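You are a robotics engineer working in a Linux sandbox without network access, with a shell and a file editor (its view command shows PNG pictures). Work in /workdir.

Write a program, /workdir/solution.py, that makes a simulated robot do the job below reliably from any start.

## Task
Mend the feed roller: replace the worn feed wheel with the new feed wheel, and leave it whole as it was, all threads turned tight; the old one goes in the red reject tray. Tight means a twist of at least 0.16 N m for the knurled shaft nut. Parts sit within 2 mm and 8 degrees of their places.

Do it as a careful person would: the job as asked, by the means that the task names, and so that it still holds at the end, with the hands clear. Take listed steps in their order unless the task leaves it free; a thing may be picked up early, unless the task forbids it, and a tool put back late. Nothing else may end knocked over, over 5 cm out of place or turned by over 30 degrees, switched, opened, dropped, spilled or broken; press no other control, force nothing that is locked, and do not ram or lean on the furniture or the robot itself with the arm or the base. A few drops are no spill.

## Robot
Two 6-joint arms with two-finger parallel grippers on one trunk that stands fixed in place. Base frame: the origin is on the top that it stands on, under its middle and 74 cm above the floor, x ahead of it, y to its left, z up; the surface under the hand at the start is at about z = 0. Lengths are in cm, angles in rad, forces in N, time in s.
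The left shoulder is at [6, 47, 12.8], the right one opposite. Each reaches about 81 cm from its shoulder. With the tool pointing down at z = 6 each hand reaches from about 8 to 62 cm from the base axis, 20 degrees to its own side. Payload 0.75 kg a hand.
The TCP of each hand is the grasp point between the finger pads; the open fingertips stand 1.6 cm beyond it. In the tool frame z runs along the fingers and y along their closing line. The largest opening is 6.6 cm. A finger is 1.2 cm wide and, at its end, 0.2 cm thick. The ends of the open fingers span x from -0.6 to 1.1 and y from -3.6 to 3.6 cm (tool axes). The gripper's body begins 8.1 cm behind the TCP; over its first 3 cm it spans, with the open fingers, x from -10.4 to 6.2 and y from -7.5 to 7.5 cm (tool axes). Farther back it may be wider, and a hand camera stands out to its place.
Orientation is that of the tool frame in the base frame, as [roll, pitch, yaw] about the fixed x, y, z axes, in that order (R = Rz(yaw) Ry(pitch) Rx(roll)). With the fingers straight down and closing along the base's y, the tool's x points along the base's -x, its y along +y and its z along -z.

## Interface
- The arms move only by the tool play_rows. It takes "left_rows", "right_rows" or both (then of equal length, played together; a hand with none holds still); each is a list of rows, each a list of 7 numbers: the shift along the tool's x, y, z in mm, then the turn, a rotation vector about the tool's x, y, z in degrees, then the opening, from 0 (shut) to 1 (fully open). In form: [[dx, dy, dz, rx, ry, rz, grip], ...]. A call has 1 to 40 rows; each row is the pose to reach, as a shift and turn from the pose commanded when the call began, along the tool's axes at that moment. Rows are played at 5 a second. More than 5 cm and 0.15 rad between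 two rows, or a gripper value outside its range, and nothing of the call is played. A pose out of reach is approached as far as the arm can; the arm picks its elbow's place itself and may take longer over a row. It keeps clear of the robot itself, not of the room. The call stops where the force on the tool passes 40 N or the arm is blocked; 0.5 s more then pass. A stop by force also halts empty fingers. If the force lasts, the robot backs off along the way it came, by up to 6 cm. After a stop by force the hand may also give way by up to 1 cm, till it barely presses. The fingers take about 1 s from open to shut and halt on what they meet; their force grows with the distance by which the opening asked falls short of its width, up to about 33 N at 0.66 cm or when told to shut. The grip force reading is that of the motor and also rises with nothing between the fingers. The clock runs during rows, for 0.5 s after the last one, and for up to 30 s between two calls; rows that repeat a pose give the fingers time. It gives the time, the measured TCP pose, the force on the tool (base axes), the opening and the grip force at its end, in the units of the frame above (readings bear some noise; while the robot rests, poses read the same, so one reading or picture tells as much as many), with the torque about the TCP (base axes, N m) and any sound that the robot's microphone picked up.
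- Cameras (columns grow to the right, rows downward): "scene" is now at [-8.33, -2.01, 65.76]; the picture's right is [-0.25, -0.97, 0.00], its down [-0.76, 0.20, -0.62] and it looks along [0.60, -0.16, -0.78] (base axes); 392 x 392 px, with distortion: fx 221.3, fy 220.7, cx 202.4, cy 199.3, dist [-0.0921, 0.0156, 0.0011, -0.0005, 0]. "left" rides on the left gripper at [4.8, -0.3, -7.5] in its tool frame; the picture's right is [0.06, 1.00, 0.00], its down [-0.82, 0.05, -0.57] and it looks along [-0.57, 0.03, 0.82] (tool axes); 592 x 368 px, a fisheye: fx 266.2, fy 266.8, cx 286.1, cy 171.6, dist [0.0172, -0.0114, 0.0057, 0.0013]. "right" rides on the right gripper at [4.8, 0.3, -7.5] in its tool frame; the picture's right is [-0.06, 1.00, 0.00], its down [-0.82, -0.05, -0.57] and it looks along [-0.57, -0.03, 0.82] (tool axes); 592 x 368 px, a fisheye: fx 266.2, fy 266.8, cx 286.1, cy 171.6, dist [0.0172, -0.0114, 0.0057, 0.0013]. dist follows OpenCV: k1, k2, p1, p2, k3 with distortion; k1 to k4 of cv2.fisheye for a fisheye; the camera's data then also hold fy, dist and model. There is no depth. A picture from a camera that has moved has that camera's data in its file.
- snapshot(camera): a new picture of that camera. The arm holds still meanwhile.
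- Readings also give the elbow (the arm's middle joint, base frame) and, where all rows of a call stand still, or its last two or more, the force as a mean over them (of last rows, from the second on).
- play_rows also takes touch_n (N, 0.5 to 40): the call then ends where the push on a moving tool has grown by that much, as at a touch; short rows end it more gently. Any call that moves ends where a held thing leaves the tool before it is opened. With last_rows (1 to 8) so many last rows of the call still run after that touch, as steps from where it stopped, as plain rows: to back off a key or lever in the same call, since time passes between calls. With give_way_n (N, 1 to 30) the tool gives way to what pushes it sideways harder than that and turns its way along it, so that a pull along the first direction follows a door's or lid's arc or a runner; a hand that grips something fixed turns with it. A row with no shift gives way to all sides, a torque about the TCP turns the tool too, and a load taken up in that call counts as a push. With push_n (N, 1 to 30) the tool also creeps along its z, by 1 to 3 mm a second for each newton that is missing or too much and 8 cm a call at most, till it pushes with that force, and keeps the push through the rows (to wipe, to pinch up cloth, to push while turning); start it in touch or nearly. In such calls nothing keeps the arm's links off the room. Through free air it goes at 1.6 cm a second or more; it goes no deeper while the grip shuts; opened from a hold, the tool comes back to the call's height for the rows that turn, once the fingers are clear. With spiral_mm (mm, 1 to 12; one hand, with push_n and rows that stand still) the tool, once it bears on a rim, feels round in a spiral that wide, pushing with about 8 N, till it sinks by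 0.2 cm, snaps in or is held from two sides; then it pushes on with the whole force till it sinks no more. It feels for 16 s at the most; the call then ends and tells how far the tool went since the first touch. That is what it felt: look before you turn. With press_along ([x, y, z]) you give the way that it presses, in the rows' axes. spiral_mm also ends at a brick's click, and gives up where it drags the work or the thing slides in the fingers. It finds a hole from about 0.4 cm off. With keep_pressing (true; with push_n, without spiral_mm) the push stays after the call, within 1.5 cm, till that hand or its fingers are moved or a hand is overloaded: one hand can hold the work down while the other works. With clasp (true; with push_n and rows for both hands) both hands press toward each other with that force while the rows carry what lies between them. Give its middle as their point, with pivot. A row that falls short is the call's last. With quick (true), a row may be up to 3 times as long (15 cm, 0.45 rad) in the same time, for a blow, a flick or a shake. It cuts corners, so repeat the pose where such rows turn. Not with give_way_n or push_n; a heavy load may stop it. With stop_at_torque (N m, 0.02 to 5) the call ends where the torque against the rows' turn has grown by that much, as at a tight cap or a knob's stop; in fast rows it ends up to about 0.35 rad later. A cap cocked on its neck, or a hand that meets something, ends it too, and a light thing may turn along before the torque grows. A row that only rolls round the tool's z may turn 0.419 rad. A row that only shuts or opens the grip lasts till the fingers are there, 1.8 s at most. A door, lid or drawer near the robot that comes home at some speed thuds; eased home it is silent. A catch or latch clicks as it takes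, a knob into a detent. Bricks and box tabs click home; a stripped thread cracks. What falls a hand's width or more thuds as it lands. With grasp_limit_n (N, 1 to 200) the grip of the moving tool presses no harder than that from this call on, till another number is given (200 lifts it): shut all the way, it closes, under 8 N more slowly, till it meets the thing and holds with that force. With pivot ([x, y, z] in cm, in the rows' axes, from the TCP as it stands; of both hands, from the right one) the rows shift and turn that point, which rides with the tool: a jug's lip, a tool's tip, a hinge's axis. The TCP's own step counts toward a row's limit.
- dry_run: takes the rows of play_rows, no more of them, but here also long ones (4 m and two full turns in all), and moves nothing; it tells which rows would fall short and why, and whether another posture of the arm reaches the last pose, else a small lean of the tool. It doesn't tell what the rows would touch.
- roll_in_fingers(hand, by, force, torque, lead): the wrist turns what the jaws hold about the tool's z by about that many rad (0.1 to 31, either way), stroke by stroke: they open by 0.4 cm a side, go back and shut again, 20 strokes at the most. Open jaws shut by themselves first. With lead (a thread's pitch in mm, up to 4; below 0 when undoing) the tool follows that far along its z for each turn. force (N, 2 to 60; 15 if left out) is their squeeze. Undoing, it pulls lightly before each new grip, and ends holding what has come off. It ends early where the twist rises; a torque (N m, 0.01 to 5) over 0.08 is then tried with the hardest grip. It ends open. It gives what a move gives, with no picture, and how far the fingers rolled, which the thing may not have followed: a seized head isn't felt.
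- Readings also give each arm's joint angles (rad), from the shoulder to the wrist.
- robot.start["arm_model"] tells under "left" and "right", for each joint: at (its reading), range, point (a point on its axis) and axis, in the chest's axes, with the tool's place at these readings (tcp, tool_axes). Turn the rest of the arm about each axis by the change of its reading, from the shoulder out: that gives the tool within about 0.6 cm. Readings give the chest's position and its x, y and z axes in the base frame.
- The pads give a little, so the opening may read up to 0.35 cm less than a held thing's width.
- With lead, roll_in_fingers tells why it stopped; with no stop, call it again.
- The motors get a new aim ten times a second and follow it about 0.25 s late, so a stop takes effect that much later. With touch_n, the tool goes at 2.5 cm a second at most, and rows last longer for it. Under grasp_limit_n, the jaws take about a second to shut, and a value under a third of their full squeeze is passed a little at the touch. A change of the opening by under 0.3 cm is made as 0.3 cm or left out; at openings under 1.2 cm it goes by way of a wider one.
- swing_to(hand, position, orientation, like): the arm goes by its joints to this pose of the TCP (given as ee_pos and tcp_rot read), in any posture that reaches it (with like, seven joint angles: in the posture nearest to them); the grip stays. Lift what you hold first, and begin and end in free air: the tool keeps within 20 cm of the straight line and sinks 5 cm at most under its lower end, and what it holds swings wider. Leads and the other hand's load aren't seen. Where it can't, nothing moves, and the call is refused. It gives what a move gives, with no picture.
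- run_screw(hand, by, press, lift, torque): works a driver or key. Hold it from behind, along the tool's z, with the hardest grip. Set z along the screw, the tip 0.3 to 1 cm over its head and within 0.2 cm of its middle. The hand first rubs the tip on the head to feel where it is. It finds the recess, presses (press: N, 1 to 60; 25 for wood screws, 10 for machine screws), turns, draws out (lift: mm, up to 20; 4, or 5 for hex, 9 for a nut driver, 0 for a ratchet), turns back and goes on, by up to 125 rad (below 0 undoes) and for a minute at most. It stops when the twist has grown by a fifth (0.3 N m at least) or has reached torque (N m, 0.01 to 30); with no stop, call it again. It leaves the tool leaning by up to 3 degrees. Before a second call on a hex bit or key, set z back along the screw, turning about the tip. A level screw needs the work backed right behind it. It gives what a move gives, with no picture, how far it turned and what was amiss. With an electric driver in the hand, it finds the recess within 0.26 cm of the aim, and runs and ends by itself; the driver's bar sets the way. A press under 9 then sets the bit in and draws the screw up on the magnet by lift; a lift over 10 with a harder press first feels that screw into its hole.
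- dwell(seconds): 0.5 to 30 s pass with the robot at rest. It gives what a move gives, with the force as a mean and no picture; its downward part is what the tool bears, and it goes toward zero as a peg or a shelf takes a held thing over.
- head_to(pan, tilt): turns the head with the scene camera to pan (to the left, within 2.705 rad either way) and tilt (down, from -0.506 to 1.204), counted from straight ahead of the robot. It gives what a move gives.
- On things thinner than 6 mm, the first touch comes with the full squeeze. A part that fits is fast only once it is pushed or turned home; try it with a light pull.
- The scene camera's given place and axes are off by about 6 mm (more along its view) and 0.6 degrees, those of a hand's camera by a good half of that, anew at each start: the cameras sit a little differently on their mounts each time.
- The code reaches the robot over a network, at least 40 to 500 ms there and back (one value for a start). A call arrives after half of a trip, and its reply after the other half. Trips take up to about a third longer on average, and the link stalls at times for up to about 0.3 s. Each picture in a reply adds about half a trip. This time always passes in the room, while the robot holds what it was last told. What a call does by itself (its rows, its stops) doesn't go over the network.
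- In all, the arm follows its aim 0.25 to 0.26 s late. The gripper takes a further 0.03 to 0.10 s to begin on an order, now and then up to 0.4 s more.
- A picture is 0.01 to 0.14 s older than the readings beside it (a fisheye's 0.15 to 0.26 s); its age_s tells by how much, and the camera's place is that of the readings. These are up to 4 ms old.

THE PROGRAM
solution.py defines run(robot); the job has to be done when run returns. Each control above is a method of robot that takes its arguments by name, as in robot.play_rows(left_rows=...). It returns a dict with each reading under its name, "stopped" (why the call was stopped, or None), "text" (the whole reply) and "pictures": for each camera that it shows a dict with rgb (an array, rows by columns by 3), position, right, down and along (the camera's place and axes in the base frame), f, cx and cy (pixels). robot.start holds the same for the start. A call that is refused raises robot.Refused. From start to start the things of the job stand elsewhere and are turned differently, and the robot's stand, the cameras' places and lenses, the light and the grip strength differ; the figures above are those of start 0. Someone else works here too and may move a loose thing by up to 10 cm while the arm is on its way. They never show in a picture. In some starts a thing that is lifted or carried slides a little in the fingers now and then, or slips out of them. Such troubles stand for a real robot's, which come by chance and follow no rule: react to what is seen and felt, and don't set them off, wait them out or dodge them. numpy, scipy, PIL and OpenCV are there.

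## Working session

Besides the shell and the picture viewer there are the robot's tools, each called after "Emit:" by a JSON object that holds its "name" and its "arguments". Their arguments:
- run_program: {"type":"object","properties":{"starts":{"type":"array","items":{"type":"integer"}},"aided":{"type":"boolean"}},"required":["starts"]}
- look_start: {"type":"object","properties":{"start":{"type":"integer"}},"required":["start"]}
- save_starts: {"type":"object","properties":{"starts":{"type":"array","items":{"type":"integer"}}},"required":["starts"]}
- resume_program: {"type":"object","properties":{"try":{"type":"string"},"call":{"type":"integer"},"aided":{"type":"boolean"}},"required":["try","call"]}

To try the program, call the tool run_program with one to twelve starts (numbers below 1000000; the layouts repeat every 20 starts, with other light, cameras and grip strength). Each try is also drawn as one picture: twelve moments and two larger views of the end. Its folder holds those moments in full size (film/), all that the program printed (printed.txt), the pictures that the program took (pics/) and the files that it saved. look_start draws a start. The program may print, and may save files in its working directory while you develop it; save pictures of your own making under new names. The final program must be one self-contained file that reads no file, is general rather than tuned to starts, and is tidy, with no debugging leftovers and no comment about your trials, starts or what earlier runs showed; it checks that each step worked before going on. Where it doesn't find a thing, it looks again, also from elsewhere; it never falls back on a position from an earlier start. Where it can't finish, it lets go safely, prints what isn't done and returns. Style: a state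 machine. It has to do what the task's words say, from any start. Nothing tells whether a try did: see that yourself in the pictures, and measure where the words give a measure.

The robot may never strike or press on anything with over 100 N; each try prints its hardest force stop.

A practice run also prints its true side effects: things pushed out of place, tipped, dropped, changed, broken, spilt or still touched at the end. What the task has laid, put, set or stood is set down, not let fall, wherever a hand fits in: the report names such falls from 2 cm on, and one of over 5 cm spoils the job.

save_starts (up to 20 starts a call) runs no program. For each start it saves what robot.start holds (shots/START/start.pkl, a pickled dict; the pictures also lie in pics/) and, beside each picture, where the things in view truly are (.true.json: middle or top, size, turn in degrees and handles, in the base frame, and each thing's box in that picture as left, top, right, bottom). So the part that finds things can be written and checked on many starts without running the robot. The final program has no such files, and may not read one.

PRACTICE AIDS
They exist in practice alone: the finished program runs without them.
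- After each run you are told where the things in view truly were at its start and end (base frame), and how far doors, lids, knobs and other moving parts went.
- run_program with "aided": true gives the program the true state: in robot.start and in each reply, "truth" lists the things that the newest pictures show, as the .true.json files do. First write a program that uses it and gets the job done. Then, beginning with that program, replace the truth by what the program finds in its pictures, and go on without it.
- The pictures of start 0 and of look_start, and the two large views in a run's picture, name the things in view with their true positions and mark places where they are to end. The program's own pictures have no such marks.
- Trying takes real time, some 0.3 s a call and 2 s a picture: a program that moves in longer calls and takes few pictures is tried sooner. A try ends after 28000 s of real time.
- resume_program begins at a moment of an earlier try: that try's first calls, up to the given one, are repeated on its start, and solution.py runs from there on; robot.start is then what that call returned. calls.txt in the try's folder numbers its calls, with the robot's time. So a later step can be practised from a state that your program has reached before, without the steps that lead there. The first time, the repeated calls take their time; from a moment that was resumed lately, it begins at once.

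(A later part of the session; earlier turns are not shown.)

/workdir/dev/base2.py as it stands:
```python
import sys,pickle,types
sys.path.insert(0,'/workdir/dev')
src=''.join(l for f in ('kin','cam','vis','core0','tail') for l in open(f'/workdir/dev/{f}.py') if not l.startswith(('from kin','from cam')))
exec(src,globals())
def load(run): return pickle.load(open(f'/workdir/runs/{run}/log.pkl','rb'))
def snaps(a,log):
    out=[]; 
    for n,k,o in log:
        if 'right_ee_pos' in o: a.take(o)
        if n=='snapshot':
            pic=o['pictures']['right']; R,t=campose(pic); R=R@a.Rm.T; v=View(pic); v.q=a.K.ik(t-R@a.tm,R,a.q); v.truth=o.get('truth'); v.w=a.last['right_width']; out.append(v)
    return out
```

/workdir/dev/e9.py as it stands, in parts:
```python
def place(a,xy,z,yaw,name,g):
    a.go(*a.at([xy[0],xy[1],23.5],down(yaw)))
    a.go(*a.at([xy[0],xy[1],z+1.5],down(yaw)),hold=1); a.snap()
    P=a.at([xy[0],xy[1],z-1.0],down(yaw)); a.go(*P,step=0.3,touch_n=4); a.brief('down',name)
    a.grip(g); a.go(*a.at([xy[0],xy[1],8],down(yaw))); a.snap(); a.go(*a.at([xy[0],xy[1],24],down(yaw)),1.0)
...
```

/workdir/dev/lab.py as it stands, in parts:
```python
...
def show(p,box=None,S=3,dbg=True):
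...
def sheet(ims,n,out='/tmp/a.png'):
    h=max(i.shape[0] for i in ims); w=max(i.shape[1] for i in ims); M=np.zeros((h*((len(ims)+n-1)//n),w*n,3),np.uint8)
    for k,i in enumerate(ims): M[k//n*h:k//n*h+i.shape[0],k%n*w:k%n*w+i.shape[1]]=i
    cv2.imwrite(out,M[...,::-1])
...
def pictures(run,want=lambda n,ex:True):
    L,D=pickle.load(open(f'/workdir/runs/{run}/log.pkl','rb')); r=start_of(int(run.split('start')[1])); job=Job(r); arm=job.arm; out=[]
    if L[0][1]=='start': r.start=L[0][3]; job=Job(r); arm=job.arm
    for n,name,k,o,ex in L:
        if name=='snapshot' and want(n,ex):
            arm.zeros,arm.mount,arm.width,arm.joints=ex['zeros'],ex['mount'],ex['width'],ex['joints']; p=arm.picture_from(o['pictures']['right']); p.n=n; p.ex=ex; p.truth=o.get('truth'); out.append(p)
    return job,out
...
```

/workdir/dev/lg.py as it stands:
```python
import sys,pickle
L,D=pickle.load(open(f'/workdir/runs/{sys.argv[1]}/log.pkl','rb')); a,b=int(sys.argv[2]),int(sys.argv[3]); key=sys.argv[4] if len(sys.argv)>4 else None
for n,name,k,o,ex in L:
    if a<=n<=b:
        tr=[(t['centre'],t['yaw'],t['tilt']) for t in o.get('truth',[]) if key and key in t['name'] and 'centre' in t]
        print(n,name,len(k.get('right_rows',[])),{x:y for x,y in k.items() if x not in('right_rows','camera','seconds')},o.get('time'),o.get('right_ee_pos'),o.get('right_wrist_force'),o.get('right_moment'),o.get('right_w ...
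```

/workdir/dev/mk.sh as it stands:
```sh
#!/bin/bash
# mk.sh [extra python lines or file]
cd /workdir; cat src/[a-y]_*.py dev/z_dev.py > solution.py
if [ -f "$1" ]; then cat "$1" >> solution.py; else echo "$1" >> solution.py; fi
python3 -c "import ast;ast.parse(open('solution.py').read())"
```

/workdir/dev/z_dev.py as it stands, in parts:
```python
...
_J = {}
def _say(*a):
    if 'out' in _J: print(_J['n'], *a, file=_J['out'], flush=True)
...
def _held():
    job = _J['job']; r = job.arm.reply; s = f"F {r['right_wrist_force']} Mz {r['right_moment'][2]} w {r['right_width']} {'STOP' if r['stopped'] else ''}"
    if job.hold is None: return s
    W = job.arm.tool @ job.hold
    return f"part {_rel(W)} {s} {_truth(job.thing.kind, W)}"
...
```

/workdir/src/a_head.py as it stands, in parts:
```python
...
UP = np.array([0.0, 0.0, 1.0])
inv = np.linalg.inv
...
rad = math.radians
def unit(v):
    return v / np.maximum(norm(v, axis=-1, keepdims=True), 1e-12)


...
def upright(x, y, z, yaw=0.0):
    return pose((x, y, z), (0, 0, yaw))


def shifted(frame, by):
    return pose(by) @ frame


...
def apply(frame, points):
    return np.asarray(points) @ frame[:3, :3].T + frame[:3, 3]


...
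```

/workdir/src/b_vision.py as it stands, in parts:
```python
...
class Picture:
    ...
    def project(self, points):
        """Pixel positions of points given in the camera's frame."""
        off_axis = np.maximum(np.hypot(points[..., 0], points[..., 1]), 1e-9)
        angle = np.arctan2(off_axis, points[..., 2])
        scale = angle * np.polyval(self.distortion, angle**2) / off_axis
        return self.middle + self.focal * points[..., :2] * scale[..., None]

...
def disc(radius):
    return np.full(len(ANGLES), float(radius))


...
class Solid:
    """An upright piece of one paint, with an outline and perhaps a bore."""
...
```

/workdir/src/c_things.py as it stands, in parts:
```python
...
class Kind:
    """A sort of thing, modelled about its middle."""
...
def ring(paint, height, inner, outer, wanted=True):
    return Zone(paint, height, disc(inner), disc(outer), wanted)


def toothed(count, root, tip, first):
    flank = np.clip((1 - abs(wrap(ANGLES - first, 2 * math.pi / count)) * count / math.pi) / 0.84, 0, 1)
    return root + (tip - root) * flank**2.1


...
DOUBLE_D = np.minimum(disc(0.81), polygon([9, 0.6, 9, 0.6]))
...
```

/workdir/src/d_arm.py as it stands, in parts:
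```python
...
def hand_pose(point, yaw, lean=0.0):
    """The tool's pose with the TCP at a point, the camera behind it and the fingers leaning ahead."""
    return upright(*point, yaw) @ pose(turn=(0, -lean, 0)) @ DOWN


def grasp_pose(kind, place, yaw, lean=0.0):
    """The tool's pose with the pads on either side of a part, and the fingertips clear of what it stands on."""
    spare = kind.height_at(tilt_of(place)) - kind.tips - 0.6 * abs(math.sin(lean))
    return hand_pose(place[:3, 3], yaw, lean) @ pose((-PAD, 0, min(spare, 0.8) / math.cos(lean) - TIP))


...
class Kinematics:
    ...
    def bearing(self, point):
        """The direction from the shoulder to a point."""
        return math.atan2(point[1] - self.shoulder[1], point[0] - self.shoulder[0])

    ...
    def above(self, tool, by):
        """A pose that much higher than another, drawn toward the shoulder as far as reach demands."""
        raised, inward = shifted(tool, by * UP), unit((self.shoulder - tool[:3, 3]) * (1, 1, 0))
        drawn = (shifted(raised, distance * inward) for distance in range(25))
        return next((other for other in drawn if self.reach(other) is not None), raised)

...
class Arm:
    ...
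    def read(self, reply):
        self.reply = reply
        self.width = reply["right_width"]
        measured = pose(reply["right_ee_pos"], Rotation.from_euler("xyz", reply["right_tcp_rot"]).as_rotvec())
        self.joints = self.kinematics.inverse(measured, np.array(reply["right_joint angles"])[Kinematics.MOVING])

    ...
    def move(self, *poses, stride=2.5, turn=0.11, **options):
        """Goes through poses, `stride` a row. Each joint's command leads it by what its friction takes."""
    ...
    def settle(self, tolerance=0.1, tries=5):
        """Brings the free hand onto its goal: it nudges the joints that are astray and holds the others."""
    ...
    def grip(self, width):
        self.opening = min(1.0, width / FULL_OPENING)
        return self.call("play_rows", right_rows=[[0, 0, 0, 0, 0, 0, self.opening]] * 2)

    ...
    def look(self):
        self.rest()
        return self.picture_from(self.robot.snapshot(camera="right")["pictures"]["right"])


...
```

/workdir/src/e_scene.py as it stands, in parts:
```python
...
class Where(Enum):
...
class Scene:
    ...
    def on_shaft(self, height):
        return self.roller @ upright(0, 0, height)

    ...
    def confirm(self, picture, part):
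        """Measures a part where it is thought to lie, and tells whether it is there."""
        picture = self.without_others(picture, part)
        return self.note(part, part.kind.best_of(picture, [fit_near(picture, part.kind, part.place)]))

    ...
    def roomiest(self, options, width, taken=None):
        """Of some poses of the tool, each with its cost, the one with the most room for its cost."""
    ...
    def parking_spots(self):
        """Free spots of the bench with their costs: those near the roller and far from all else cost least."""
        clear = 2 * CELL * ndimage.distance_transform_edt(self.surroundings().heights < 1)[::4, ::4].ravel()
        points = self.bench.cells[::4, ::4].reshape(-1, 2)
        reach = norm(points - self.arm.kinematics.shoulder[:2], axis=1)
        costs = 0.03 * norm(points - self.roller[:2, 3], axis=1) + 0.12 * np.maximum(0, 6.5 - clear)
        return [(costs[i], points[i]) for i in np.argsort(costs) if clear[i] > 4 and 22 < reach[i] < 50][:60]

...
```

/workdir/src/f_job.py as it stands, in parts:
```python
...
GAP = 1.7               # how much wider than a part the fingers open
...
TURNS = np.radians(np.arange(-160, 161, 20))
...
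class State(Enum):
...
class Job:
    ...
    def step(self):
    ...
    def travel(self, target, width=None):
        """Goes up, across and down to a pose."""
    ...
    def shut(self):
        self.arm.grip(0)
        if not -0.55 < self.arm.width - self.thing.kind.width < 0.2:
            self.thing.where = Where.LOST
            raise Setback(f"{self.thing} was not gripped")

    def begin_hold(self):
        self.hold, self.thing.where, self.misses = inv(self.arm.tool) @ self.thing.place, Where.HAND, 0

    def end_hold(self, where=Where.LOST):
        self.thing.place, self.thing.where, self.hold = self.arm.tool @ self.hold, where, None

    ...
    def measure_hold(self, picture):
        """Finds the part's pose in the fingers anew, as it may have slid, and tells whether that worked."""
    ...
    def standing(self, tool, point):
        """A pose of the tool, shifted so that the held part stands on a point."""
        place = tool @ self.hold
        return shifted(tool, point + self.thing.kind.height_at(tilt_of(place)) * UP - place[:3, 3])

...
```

```bash
cd /workdir && cat > /tmp/a3.py <<'E'
exec(open('/workdir/dev/lab.py').read())
job,P=pictures('025_start104',lambda n,ex:n in (121,308,311,320))
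ims=[]
for p in P:
    W=p.ex['roller']@upright(10.9,-35.2,0.8); c=p.project(apply(inv(p.camera),W[:3,3])); h=70 if p.n==308 else 35
    im=show(p,(c[0]-h,c[1]-h,c[0]+h,c[1]+h),S=5 if h==35 else 3); ims.append(im)
sheet(ims,4)
E
python3 /tmp/a3.py
```

```text
(no output)
```

View /tmp/a.png

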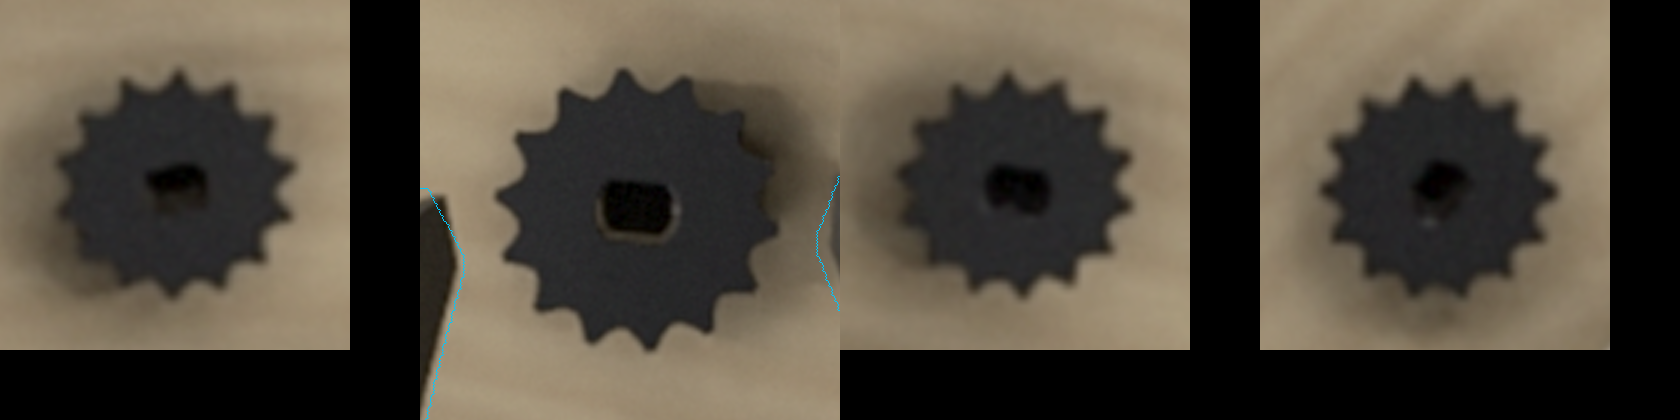

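```bash
cd /workdir && cat > /tmp/x2.py <<'E'
_run0=run
def run(robot):
    L,D=_pk.load(open('/workdir/runs/021_start27/log.pkl','rb'))
    s0=L[0][3] if L[0][1]=='start' else _pk.load(open('/workdir/shots/7/start.pkl','rb'))
    robot.start={**s0,**{k:v for k,v in robot.start.items() if k!='pictures'}}
    _run0(robot)
def EXPERIMENT(job):
    _J['base']=np.array([39.6,-14.5,0]); job.pictures=[]; job.home=hand_pose((28,-21.5,34),0)
    job.scene.stack[7].where=Where.LOST; job.scene.tight=False
    while job.state is not State.CHOOSE: job.state=job.step()
    job.scene.stack[2].where=Where.SEATED; job.scene.stack[2].place=job.scene.on_shaft(9.6); job.scene.things.remove(job.scene.worn); job.scene.worn.where=Where.TRAY
    while job.state not in (State.INSPECT,State.DONE): job.state=job.step()
E
dev/mk.sh /tmp/x2.py; sed -n 76,79p runs/021_start27/calls.txt | cut -c1-150
```

```text
76 178.0 s play_rows
77 186.8 s play_rows
78 188.6 s play_rows
79 190.3 s play_rows
```

Emit:
{"name": "resume_program", "arguments": {"try": "021_start27", "call": 78, "aided": true}}

```text
start 27: the program ran to its end; ended at 762 s after 241 calls; force stops 0; side effects: none; picture: runs/026_start27/film.png
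truly, at the start (base frame, cm): feed wheel middle [39.6, -14.5, 5.6], turned -90.0 degrees; wheel spacer middle [39.6, -14.5, 7.6], turned -90.0 degrees; feed wheel middle [25.4, -8.9, 1.2], turned -48.0 degrees; wheel spacer middle [39.6, -14.5, 11.6], turned -90.0 degrees; feed wheel middle [39.6, -14.5, 13.6], turned -90.0 degrees; ball bearing middle [39.6, -14.5, 15.4], turned -90.0 degrees; chain sprocket middle [39.6, -14.5, 16.8], turned -90.0 degrees; knurled shaft nut middle [39.6, -14.5, 18.3], turned -90.0 degrees; worn feed wheel middle [39.6, -14.5, 9.6], turned -90.0 degrees; red reject tray top [50.6, -0.5, 0.4], turned -90.0 degrees; rail thumb nut middle [28.6, 41.5, 2.7], turned -90.0 degrees; terminal rail middle [34.1, 39.0, 3.1], turned -90.0 degrees; rail thumb nut middle [28.6, 36.5, 2.7], turned -90.0 degrees; housing end plate middle [40.6, 39.0, 3.4], turned -90.0 degrees; cable grommet middle [23.9, 34.0, 2.7], turned -90.0 degrees; housing parts board middle [35.1, 39.0, 1.3], turned -90.0 degrees
truly, at the end (base frame, cm): feed wheel middle [39.6, -14.5, 5.6], turned -90.0 degrees; wheel spacer middle [39.6, -14.5, 7.6], turned -90.0 degrees; feed wheel middle [25.4, -8.9, 1.2], turned -48.0 degrees; wheel spacer middle [39.6, -14.5, 11.6], turned -90.0 degrees; feed wheel middle [39.6, -14.5, 13.6], turned -90.0 degrees; ball bearing middle [39.6, -14.5, 15.4], turned -90.0 degrees; chain sprocket middle [39.6, -14.5, 16.8], turned -90.0 degrees; knurled shaft nut middle [37.7, -30.2, 0.7], turned -137.0 degrees; worn feed wheel middle [39.6, -14.5, 9.6], turned -90.0 degrees; red reject tray top [50.6, -0.5, 0.4], turned -90.0 degrees; rail thumb nut middle [28.6, 41.5, 2.7], turned -90.0 degrees; terminal rail middle [34.1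, 39.0, 3.1], turned -90.0 degrees; rail thumb nut middle [28.6, 36.5, 2.7], turned -90.0 degrees; housing end plate middle [40.6, 39.0, 3.4], turned -90.0 degrees; cable grommet middle [23.9, 34.0, 2.7], turned -90.0 degrees; housing parts board middle [35.1, 39.0, 1.3], turned -90.0 degrees
calls 241 t=761.5 real=507
  62:SCREW_ON:the nut's thread did not catch
  74:SCREW_ON:the nut's thread did not catch
  105:SCREW_ON:the nut's thread did not catch
  119:SCREW_ON:the nut's thread did not catch
  132:FETCH:the nut is no longer where it was
  158:SCREW_ON:the nut's thread did not catch
  171:SCREW_ON:the nut's thread did not catch
  202:SCREW_ON:the nut's thread did not catch
  211:SCREW_ON:the nut's thread did not catch
```

```bash
cd /workdir && awk '($1>=40 && $1<=76)' runs/026_start27/dev.txt | cut -c1-200; python3 dev/lg.py 026_start27 55 62 "shaft nut" | cut -c1-200; python3 - <<'E'
import pickle
L,D=pickle.load(open('/workdir/runs/026_start27/log.pkl','rb'))
print([(n,t['centre'],t['tilt']) for n,name,k,o,ex in L if name=='snapshot' for t in o.get('truth',[]) if 'shaft nut' in t['name']][-14:])
E
```

```text
40   fits reject tray ['0.95/37/0.95/L1.00', '0.41/16/0.41/L0.75'] [10.76 13.83  1.5 ] yaw 0.1 tilt 0.0 err [-0.24 -0.17  0.  ] yawerr 0.0 ttilt 0
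40 == SEARCH the nut t=294.9 real=110
40   plan [ 33.47 -29.47  11.  ] turn 0 lean 0 cost 0.88 room 2.00
44   fits nut ['0.88/43/0.88/L1.00', '0.88/43/0.88/L1.00'] [ -1.42 -12.03   0.66] yaw -0.1 tilt 0.0 err [-0.02 -0.03 -0.04] yawerr 0.0 ttilt 180
44 == FETCH the nut t=303.6 real=116
44   plan [ 38.75 -26.31   1.96] turn -32 lean 0 cost 0.14 room 2.00
48   fits nut ['0.80/33/0.80/L1.00'] [ -1.41 -12.03   0.64] yaw -0.1 tilt 0.0 err [-0.01 -0.03 -0.06] yawerr 0.0 ttilt 180
52   shut F [-0.1, 0.2, -0.4] Mz 0.0 w 2.89 
53 == SCREW_ON the nut t=319.2 real=124
57   hold True [ 0.21 -0.02  1.41] crooked 0.9 part [ 0.   -0.05 20.57] yaw -172.6 tilt 0.8 F [4.5, 4.2, 1.6] Mz 0.01 w 2.89  err [ 0.    0.05 -0.13] yawerr 0.0 ttilt 180
57   sight 0.75 36
62   pull True part [-0.04 -0.05 19.49] yaw -99.0 tilt 0.5 F [0.4, -0.6, -2.2] Mz 0.0 w 2.89  err [-0.04  0.05 -0.11] yawerr 0.0 ttilt 179
62 !! SETBACK the nut's thread did not catch
62 == SCREW_ON the nut t=346.0 real=144
66   hold True [ 0.21 -0.03  1.38] crooked 1.5 part [-0.14  0.1  20.71] yaw -172.8 tilt 0.4 F [5.1, 5.4, 1.1] Mz 0.0 w 2.89  err [-0.04 -0.   -0.09] yawerr 0.0 ttilt 179
66   sight 0.80 39
74   pull True part [-0.09 -0.07 19.51] yaw -99.2 tilt 0.6 F [-4.7, -3.3, -4.1] Mz 0.01 w 2.89  err [ 0.01  0.03 -0.09] yawerr 0.0 ttilt 178
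74 !! SETBACK the nut's thread did not catch
74 == PARK the nut t=377.1 real=166
74   plan [ 38.18 -29.88   2.12] turn -0 lean 0 cost 0.61 room 2.00
55 dwell 0 {} 329.1 [39.61, -14.88, 21.97] [5.0, 4.3, 2.6] [-0.07, 0.08, 0.0] 2.89 33.2   [([39.6, -14.6, 20.7], 97.0, 180)]
56 dwell 0 {} 330.2 [39.6, -14.89, 21.97] [4.5, 4.2, 1.6] [-0.07, 0.11, 0.01] 2.89 33.2   [([39.6, -14.6, 20.7], 97.0, 180)]
57 snapshot 0 {} None None None None None None  {'taken': ''} [([39.6, -14.6, 20.7], 97.0, 180)]
58 play_rows 3 {} 332.8 [39.62, -14.92, 20.96] [5.5, 4.8, 0.6] [-0.06, 0.11, 0.0] 2.89 33.2   [([39.7, -14.6, 19.7], 97.0, 179)]
59 play_rows 5 {} 334.4 [39.58, -14.82, 20.48] [5.1, 5.2, 1.3] [-0.1, 0.11, 0.03] 2.89 33.2   [([39.6, -14.5, 19.2], 97.0, 179)]
60 play_rows 40 {} 343.3 [39.72, -15.02, 20.3] [4.0, 3.0, 0.8] [0.0, 0.03, -0.05] 2.89 33.1   [([39.6, -14.5, 19.0], 171.0, 179)]
61 play_rows 4 {} 344.8 [39.81, -15.05, 20.52] [-5.2, -4.1, -3.3] [0.08, -0.14, 0.0] 2.89 32.6   [([39.6, -14.5, 19.2], 170.0, 179)]
62 play_rows 3 {} 346.0 [39.75, -15.1, 20.87] [0.4, -0.6, -2.2] [0.0, 0.03, 0.0] 2.89 32.9   [([39.6, -14.6, 19.6], 171.0, 179)]
[(142, [30.2, -35.6, 0.7], 180), (145, [30.2, -35.6, 0.7], 180), (153, [39.6, -14.6, 21.8], 179), (163, [39.5, -14.6, 20.7], 177), (175, [37.8, -30.1, 7.7], 180), (182, [37.7, -30.2, 0.7], 180), (185, [37.7, -30.2, 0.7], 180), (194, [39.5, -14.5, 20.7], 180), (206, [39.5, -14.5, 20.7], 179), (215, [37.7, -30.3, 7.6], 180), (221, [37.7, -30.2, 0.7], 180), (224, [37.7, -30.2, 0.7], 180), (234, [37.6, -30.0, 7.8], 180), (240, [37.7, -30.2, 0.7], 180)]
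```

```bash
cd /workdir && cat > /tmp/x3.py <<'E'
RESUME=('025_start104',305)
UPT = Kind("sprocket", [Solid(toothed(14, 2.33, 2.76, rad(-2.2)), 0.35, 0.8, "dark", DOUBLE_D, counts=(150, 0)),
                        Solid(disc(1.5), -0.8, 0.35, "dark", DOUBLE_D, counts=(0, 0))],
           [ring("black", 0.8, 1.1, 2.1), ring("black", 0.6, 3.1, 3.6, False)], width=5.45, tips=0.4, repeat=2 * math.pi / 14)
def tr():
    return [(t['centre'],t['tilt']) for t in _J['truth'] if 'sprocket' in t['name']]
def EXPERIMENT(job):
    part=job.scene.stack[6]; part.kind=UPT; part.where=Where.LOST; job.thing=part; job.state=State.SEARCH; job.visits.clear()
    job.state=job.step(); job.state=State.FETCH; job.step(); _say(job.hold is not None, job.arm.width, tr())
    if job.hold is None: return
    job.state=State.PARK; job.step(); _say(tr())
E
dev/mk.sh /tmp/x3.py
```

```text
(no output)
```

Emit:
{"name": "resume_program", "arguments": {"try": "025_start104", "call": 305, "aided": true}}

```text
start 104: the program ran to its end; ended at 746 s after 21 calls; force stops 0; side effects: none; picture: runs/027_start104/film.png
truly, at the start (base frame, cm): feed wheel middle [39.6, -14.5, 5.6], turned -90.0 degrees; wheel spacer middle [39.6, -14.5, 7.6], turned -90.0 degrees; feed wheel middle [48.7, -19.9, 1.2], turned -42.0 degrees; wheel spacer middle [39.6, -14.5, 11.6], turned -90.0 degrees; feed wheel middle [39.6, -14.5, 13.6], turned -90.0 degrees; chain sprocket middle [39.6, -14.5, 16.8], turned -90.0 degrees; knurled shaft nut middle [39.6, -14.5, 18.3], turned -90.0 degrees; worn feed wheel middle [39.6, -14.5, 9.6], turned -90.0 degrees; red reject tray top [50.6, -0.5, 0.4], turned -90.0 degrees; rail thumb nut middle [28.6, 41.5, 2.7], turned -90.0 degrees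; terminal rail middle [34.1, 39.0, 3.1], turned -90.0 degrees; rail thumb nut middle [28.6, 36.5, 2.7], turned -90.0 degrees; housing end plate middle [40.6, 39.0, 3.4], turned -90.0 degrees; housing parts board middle [35.1, 39.0, 1.3], turned -90.0 degrees; cable grommet middle [23.9, 34.0, 2.7], turned -90.0 degrees; rail spacer middle [28.6, 31.5, 2.4], turned -90.0 degrees
truly, at the end (base frame, cm): 
truly, parts that move: housing front flange turns from 0 (shut) to 110 (open) degrees: -0 at the start, -0 to -0 on the way, -0 at the end; housing rear flange turns from 0 (shut) to 110 (open) degrees: -0 at the start, -0 to -0 on the way, -0 at the end
calls 326 t=745.2 real=56
```

```bash
cd /workdir && cat runs/027_start104/dev.txt | cut -c1-220
```

```text
305 == SEARCH the sprocket t=689.8 real=0
305   plan [ 44.62 -49.16  23.5 ] turn 0 lean 0 cost 1.88 room 2.00
308   fits sprocket ['0.94/136/0.94/L1.00', '0.94/136/0.94/L1.00'] [ 10.96 -35.27   0.78] yaw 19.7 tilt 0.1 err [ 0.06 -0.07 -0.02] yawerr 0.0 ttilt 180
308 == FETCH the sprocket t=696.8 real=7
308   plan [ 49.64 -49.67   2.01] turn -161 lean 21 cost 1.81 room 2.00
312   fits sprocket ['0.82/108/0.82/L1.00'] [ 11.02 -35.32   0.81] yaw 19.5 tilt 0.0 err [ 0.12 -0.12  0.01] yawerr 0.0 ttilt 180
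314   shut F [-1.5, 0.5, 9.7] Mz 0.13 w 5.33 
315 True 5.33 [([50.3, -49.7, 3.5], 180)]
315 == PARK the sprocket t=718.2 real=27
315   plan [ 40.51 -27.63   1.93] turn -0 lean 21 cost 0.43 room 2.00
320   hold True [0.17 0.02 1.3 ] crooked 20.9 part [  0.61 -13.58   7.61] yaw -146.2 tilt 0.5 F [-0.2, 0.9, 0.8] Mz -0.01 w 5.33  err [0.01 0.02 0.01] yawerr 0.0 ttilt 180
322   end_hold part [  0.81 -13.77   0.77] yaw -146.5 tilt 0.3 F [-0.9, -0.9, 6.5] Mz 0.0 w 5.33  err [ 0.01  0.03 -0.03] yawerr 0.0 ttilt 180
326   fits sprocket ['0.97/128/0.97/L1.00'] [  0.88 -13.79   0.83] yaw -146.6 tilt 0.0 
326 []
```

```bash
cd /workdir && cat > /tmp/a4.py <<'E'
exec(open('/workdir/dev/lab.py').read())
ims=[]
for run in ('026_start27','023_start27'):
    job,P=pictures(run,lambda n,ex:ex.get('part')=='nut' and ex['state'] in('FETCH','SCREW_ON'))
    for p in P[:2]:
        t=[t for t in p.truth if 'shaft nut' in t['name']][0]; W=p.ex['roller']@upright(*(np.array(t['centre'])-(39.6,-14.5,0))); c=p.project(apply(inv(p.camera),W[:3,3])); h=55
        ims.append(show(p,(c[0]-h,c[1]-h,c[0]+h,c[1]+h),S=3)); print(run,p.n,t['tilt'])
sheet(ims,4)
E
python3 /tmp/a4.py
cat >> /tmp/x3.py <<'E'
    k=job.kinematics; kind=part.kind; place=part.place; ahead=k.bearing(place[:3,3]); A=rad(35)
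    g=job.scene.roomiest([(0.2*abs(t),grasp_pose(kind,place,ahead+t,-A)) for t in TURNS],kind.width+GAP,part)
    job.travel(k.above(g,6),kind.width+GAP); job.scene.confirm(job.look(),part); g=shifted(g,(part.place-place)[:3,3])
    job.move(k.above(g,3),g,stride=0.8); job.arm.settle(0.08); job.shut(); job.begin_hold(); job.move(k.above(g,3)); _say(tr())
    opts=[(c+0.2*abs(t),job.standing(hand_pose((*p,0),k.bearing(p)+t,A),np.r_[p,0])) for c,p in job.scene.parking_spots() for t in TURNS]
    tool=job.scene.roomiest(opts,kind.width+GAP); point=np.r_[(tool@job.hold)[:2,3],0]
    job.travel(k.above(tool,7)); job.measure_hold(job.look()); tool=job.standing(tool,point); _say(tr())
    job.move(k.above(tool,2),tool,stride=0.6); _say(_held(),tr())
    way=unit((tool@job.hold)[:3,2]*(1,1,0))
    for d,z in ((0,0.5),(0.7,0.5),(1.4,0.5),(2.1,0.5),(2.8,0.6),(3.5,0.7),(4.2,0.8),(5,1.0)):
        job.move(shifted(tool,d*way-z*UP),stride=0.3); _say(d,z,_held(),tr())
    job.end_hold(); job.arm.grip(kind.width+GAP); job.move(k.above(job.arm.aim,7)); job.look(); _say(tr())
E
dev/mk.sh /tmp/x3.py
```

```text
026_start27 48 180
026_start27 57 180
023_start27 322 0
023_start27 329 0
```

View /tmp/a.png

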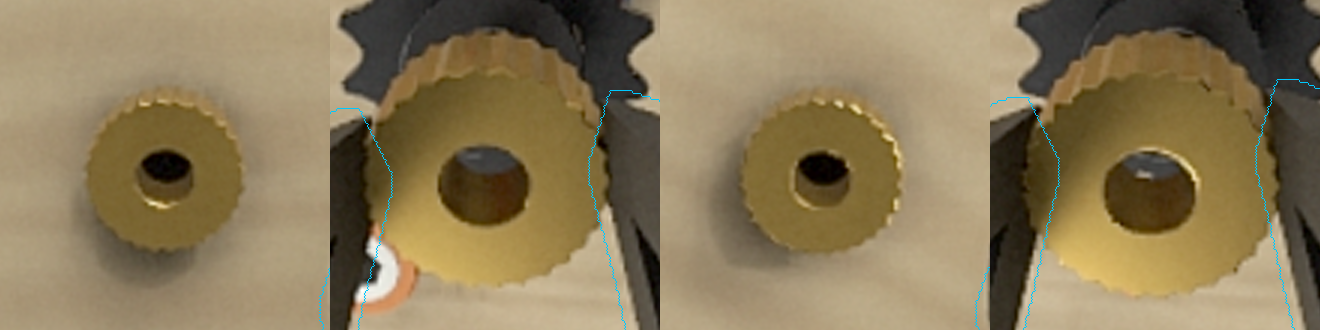

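Emit:
{"name": "resume_program", "arguments": {"try": "025_start104", "call": 305, "aided": true}}

```text
start 104: the program ran to its end; ended at 798 s after 48 calls; force stops 0; side effects: none; picture: runs/028_start104/film.png
truly, at the start (base frame, cm): feed wheel middle [39.6, -14.5, 5.6], turned -90.0 degrees; wheel spacer middle [39.6, -14.5, 7.6], turned -90.0 degrees; feed wheel middle [48.7, -19.9, 1.2], turned -42.0 degrees; wheel spacer middle [39.6, -14.5, 11.6], turned -90.0 degrees; feed wheel middle [39.6, -14.5, 13.6], turned -90.0 degrees; chain sprocket middle [39.6, -14.5, 16.8], turned -90.0 degrees; knurled shaft nut middle [39.6, -14.5, 18.3], turned -90.0 degrees; worn feed wheel middle [39.6, -14.5, 9.6], turned -90.0 degrees; red reject tray top [50.6, -0.5, 0.4], turned -90.0 degrees; rail thumb nut middle [28.6, 41.5, 2.7], turned -90.0 degrees; terminal rail middle [34.1, 39.0, 3.1], turned -90.0 degrees; rail thumb nut middle [28.6, 36.5, 2.7], turned -90.0 degrees; housing end plate middle [40.6, 39.0, 3.4], turned -90.0 degrees; housing parts board middle [35.1, 39.0, 1.3], turned -90.0 degrees; cable grommet middle [23.9, 34.0, 2.7], turned -90.0 degrees; rail spacer middle [28.6, 31.5, 2.4], turned -90.0 degrees
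truly, at the end (base frame, cm): feed wheel middle [39.6, -14.5, 5.6], turned -90.0 degrees; wheel spacer middle [39.6, -14.5, 7.6], turned -90.0 degrees; feed wheel middle [39.6, -14.5, 9.6], turned -90.0 degrees; wheel spacer middle [39.6, -14.5, 11.6], turned -77.0 degrees; feed wheel middle [39.6, -14.5, 13.6], turned -91.0 degrees; ball bearing middle [39.6, -14.5, 15.4], turned -76.0 degrees; chain sprocket middle [26.8, -16.6, 0.8], turned 113.0 degrees; knurled shaft nut middle [28.4, -8.3, 0.7], turned -88.0 degrees; worn feed wheel middle [51.3, -0.4, 1.6], turned 86.0 degrees; red reject tray top [50.6, -0.5, 0.4], turned -90.0 degrees; rail thumb nut middle [28.6, 41.5, 2.7], turned -90.0 degrees; terminal rail middle [34.1, 39.0, 3.1], turned -90.0 degrees; rail thumb nut middle [28.6, 36.5, 2.7], turned -90.0 degrees; housing end plate middle [40.6, 39.0, 3.4], turned -90.0 degrees; housing parts board middle [35.1, 39.0, 1.3], turned -90.0 degrees; cable grommet middle [23.9, 34.0, 2.7], turned -90.0 degrees
calls 353 t=797.4 real=99
```

```bash
cd /workdir && awk '$1>=326' runs/028_start104/dev.txt | cut -c1-220
```

```text
329   fits sprocket ['0.84/125/0.84/L1.00'] [  0.9  -13.79   0.85] yaw -172.4 tilt 0.0 
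335 [([40.5, -28.4, 3.5], 180)]
335   plan [ 27.28 -16.19   4.27] turn -41 lean 35 cost 0.48 room 2.00
339   hold True [0.21 0.03 1.63] crooked 34.9 part [-11.45  -1.56   9.53] yaw -85.8 tilt 69.6 F [0.2, -0.1, -0.5] Mz -0.08 w 5.4  err [0.05 0.04 0.03] yawerr 0.0 ttilt 110
339 [([28.1, -16.1, 9.5], 110)]
340 part [-11.22  -1.65   2.8 ] yaw -86.4 tilt 69.7 F [-0.6, 1.7, 0.8] Mz -0.1 w 5.4  err [-0.02  0.05  0.  ] yawerr 0.0 ttilt 110 [([28.4, -16.2, 2.8], 110)]
341 0 0.5 part [-11.15  -1.65   2.5 ] yaw -86.4 tilt 70.0 F [-1.0, -0.9, 4.1] Mz -0.13 w 5.4  err [-0.05  0.05  0.  ] yawerr 0.0 ttilt 110 [([28.5, -16.2, 2.5], 110)]
342 0.7 0.5 part [-11.86  -1.69   2.46] yaw -86.3 tilt 70.0 F [2.7, 3.6, -0.8] Mz 0.04 w 5.4  err [ 0.04  0.01 -0.04] yawerr 0.0 ttilt 111 [([27.7, -16.2, 2.5], 111)]
343 1.4 0.5 part [-12.49  -1.82   2.49] yaw -86.3 tilt 69.9 F [3.0, 4.0, -1.2] Mz 0.09 w 5.4  err [ 0.01  0.08 -0.01] yawerr 0.0 ttilt 111 [([27.1, -16.4, 2.5], 111)]
344 2.1 0.5 part [-13.21  -2.02   2.48] yaw -86.4 tilt 70.1 F [1.9, 3.6, -0.8] Mz 0.05 w 5.4  err [-0.01  0.08 -0.02] yawerr 0.0 ttilt 111 [([26.4, -16.6, 2.5], 111)]
345 2.8 0.6 part [-13.82  -2.21   2.48] yaw -86.4 tilt 70.2 F [1.4, 3.4, -1.0] Mz 0.07 w 5.4  err [-0.02 -0.01 -0.02] yawerr 0.0 ttilt 111 [([25.8, -16.7, 2.5], 111)]
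346 3.5 0.7 part [-14.39  -2.31   2.5 ] yaw -86.6 tilt 70.5 F [2.9, 3.7, 1.6] Mz 0.08 w 5.4  err [ 0.01  0.09 -0.  ] yawerr 0.0 ttilt 110 [([25.2, -16.9, 2.5], 110)]
347 4.2 0.8 part [-15.14  -2.46   2.5 ] yaw -86.8 tilt 70.5 F [3.3, 3.2, 2.1] Mz 0.09 w 5.4  err [-0.04  0.04  0.  ] yawerr 0.0 ttilt 110 [([24.5, -17.0, 2.5], 110)]
348 5 1.0 part [-15.79  -2.61   2.47] yaw -86.5 tilt 70.5 F [4.9, 3.6, 4.3] Mz 0.11 w 5.4  err [ 0.01  0.09 -0.03] yawerr 0.0 ttilt 110 [([23.8, -17.2, 2.5], 110)]
348   end_hold part [-15.79  -2.61   2.47] yaw -86.5 tilt 70.5 F [4.9, 3.6, 4.3] Mz 0.11 w 5.4  err [ 0.01  0.09 -0.03] yawerr 0.0 ttilt 110
353 [([26.8, -16.6, 0.8], 180)]
```

```bash
cd /workdir && python3 - <<'E'
s=open('/tmp/x3.py').read()
s=s.replace("A=rad(35)","A=rad(42)")
s=s.replace("    for d,z in ((0,0.5),(0.7,0.5),(1.4,0.5),(2.1,0.5),(2.8,0.6),(3.5,0.7),(4.2,0.8),(5,1.0)):\n        job.move(shifted(tool,d*way-z*UP),stride=0.3)",
"    for d,z in ((0,0.6),(0.7,0.7),(1.4,0.8),(2.1,0.9),(2.8,1.0),(3.5,1.1),(4.2,1.2),(5,1.3)):\n        job.move(shifted(tool,d*way-z*UP),stride=0.3,grasp_limit_n=12.0)")
s=s.replace("job.move(shifted(tool,d*way-z*UP),stride=0.3,grasp_limit_n=12.0); _say(d,z,_held(),tr())","job.move(shifted(tool,d*way-z*UP),stride=0.3,grasp_limit_n=12.0); _say(d,z,_held()[:90],job.arm.reply['right_finger_force'],tr())")
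open('/tmp/x3.py','w').write(s)
E
dev/mk.sh /tmp/x3.py
```

```text
(no output)
```

Emit:
{"name": "resume_program", "arguments": {"try": "025_start104", "call": 305, "aided": true}}

```text
start 104: the program ran to its end; ended at 795 s after 47 calls; force stops 0; side effects: none; picture: runs/029_start104/film.png
truly, at the start (base frame, cm): feed wheel middle [39.6, -14.5, 5.6], turned -90.0 degrees; wheel spacer middle [39.6, -14.5, 7.6], turned -90.0 degrees; feed wheel middle [48.7, -19.9, 1.2], turned -42.0 degrees; wheel spacer middle [39.6, -14.5, 11.6], turned -90.0 degrees; feed wheel middle [39.6, -14.5, 13.6], turned -90.0 degrees; chain sprocket middle [39.6, -14.5, 16.8], turned -90.0 degrees; knurled shaft nut middle [39.6, -14.5, 18.3], turned -90.0 degrees; worn feed wheel middle [39.6, -14.5, 9.6], turned -90.0 degrees; red reject tray top [50.6, -0.5, 0.4], turned -90.0 degrees; rail thumb nut middle [28.6, 41.5, 2.7], turned -90.0 degrees; terminal rail middle [34.1, 39.0, 3.1], turned -90.0 degrees; rail thumb nut middle [28.6, 36.5, 2.7], turned -90.0 degrees; housing end plate middle [40.6, 39.0, 3.4], turned -90.0 degrees; housing parts board middle [35.1, 39.0, 1.3], turned -90.0 degrees; cable grommet middle [23.9, 34.0, 2.7], turned -90.0 degrees; rail spacer middle [28.6, 31.5, 2.4], turned -90.0 degrees
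truly, at the end (base frame, cm): feed wheel middle [39.6, -14.5, 5.6], turned -90.0 degrees; wheel spacer middle [39.6, -14.5, 7.6], turned -90.0 degrees; feed wheel middle [39.6, -14.5, 9.6], turned -90.0 degrees; wheel spacer middle [39.6, -14.5, 11.6], turned -77.0 degrees; feed wheel middle [39.6, -14.5, 13.6], turned -91.0 degrees; ball bearing middle [39.6, -14.5, 15.4], turned -76.0 degrees; chain sprocket middle [22.7, -17.7, 0.8], turned 101.0 degrees; knurled shaft nut middle [28.4, -8.3, 0.7], turned -88.0 degrees; worn feed wheel middle [51.3, -0.4, 1.6], turned 86.0 degrees; red reject tray top [50.6, -0.5, 0.4], turned -90.0 degrees; rail thumb nut middle [28.6, 41.5, 2.7], turned -90.0 degrees; terminal rail middle [34.1, 39.0, 3.1], turned -90.0 degrees; rail thumb nut middle [28.6, 36.5, 2.7], turned -90.0 degrees; housing end plate middle [40.6, 39.0, 3.4], turned -90.0 degrees; housing parts board middle [35.1, 39.0, 1.3], turned -90.0 degrees; cable grommet middle [23.9, 34.0, 2.7], turned -90.0 degrees
calls 352 t=794.8 real=93
```

```bash
cd /workdir && awk '$1>=326' runs/029_start104/dev.txt | cut -c1-220
```

```text
327   fits sprocket ['1.00/132/1.00/L1.00'] [  0.89 -13.82   0.84] yaw -172.4 tilt 0.0 err [ 0.09 -0.02  0.04] yawerr 0.0 ttilt 180
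327 [([40.4, -28.3, 0.8], 180)]
327   plan [ 40.55 -29.23   1.89] turn -98 lean 42 cost 0.35 room 2.00
331   fits sprocket ['0.73/108/0.73/L1.00'] [  0.93 -13.84   0.85] yaw -172.5 tilt 0.0 err [ 0.13 -0.04  0.05] yawerr 0.0 ttilt 180
334 [([40.4, -28.3, 3.7], 180)]
334   plan [ 27.23 -16.21   4.2 ] turn -41 lean 42 cost 0.48 room 2.00
338   hold True [0.31 0.02 1.64] crooked 42.5 part [-11.32  -1.57   9.62] yaw -86.3 tilt 84.2 F [-0.4, 1.2, 0.7] Mz -0.09 w 5.4  err [-0.02  0.03  0.02] yawerr 0.0 ttilt 96
338 [([28.3, -16.1, 9.6], 96)]
339 part [-11.28  -1.62   2.74] yaw -87.0 tilt 84.5 F [-0.4, 0.6, 1.0] Mz -0.13 w 5.4  err [0.02 0.08 0.04] yawerr 0.0 ttilt 96 [([28.3, -16.2, 2.7], 96)]
340 0 0.6 part [-10.93  -1.52   2.65] yaw -86.9 tilt 85.4 F [1.0, 0.3, 9.5] Mz -0.11 w 5.42  err [0. 13.2 [([28.6, -16.1, 2.6], 104)]
341 0.7 0.7 part [-11.66  -1.66   2.59] yaw -87.2 tilt 85.1 F [3.6, 3.6, 2.4] Mz 0.03 w 5.45  err [-0. 12.8 [([28.0, -16.2, 2.8], 90)]
342 1.4 0.8 part [-12.42  -1.81   2.45] yaw -87.4 tilt 85.1 F [1.9, 2.0, 1.1] Mz 0.09 w 5.45  err [-0. 12.9 [([27.2, -16.4, 2.9], 74)]
343 2.1 0.9 part [-13.26  -2.01   2.14] yaw -87.3 tilt 84.7 F [1.4, 2.9, -0.7] Mz 0.12 w 5.42  err [ 0 12.6 [([26.2, -16.6, 2.7], 56)]
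344 2.8 1.0 part [-14.03  -2.25   1.85] yaw -87.2 tilt 84.3 F [1.9, 3.9, -1.8] Mz 0.05 w 5.42  err [ 0 12.8 [([25.5, -16.8, 2.5], 45)]
345 3.5 1.1 part [-14.68  -2.51   1.67] yaw -87.1 tilt 84.4 F [1.0, 3.1, -1.6] Mz 0.07 w 5.42  err [ 0 12.6 [([24.7, -17.1, 2.4], 40)]
346 4.2 1.2 part [-15.29  -2.63   1.56] yaw -86.8 tilt 84.3 F [0.9, 3.8, -3.2] Mz 0.15 w 5.42  err [ 0 12.5 [([24.1, -17.2, 2.3], 36)]
347 5 1.3 part [-16.14  -2.9    1.43] yaw -86.8 tilt 84.3 F [0.6, 3.1, -3.4] Mz 0.1 w 5.42  err [ 0. 13.1 [([23.2, -17.5, 2.1], 33)]
347   end_hold part [-16.14  -2.9    1.43] yaw -86.8 tilt 84.3 F [0.6, 3.1, -3.4] Mz 0.1 w 5.42  err [ 0.26  0.1  -0.67] yawerr 0.0 ttilt 33
352 [([22.7, -17.7, 0.8], 0)]
```

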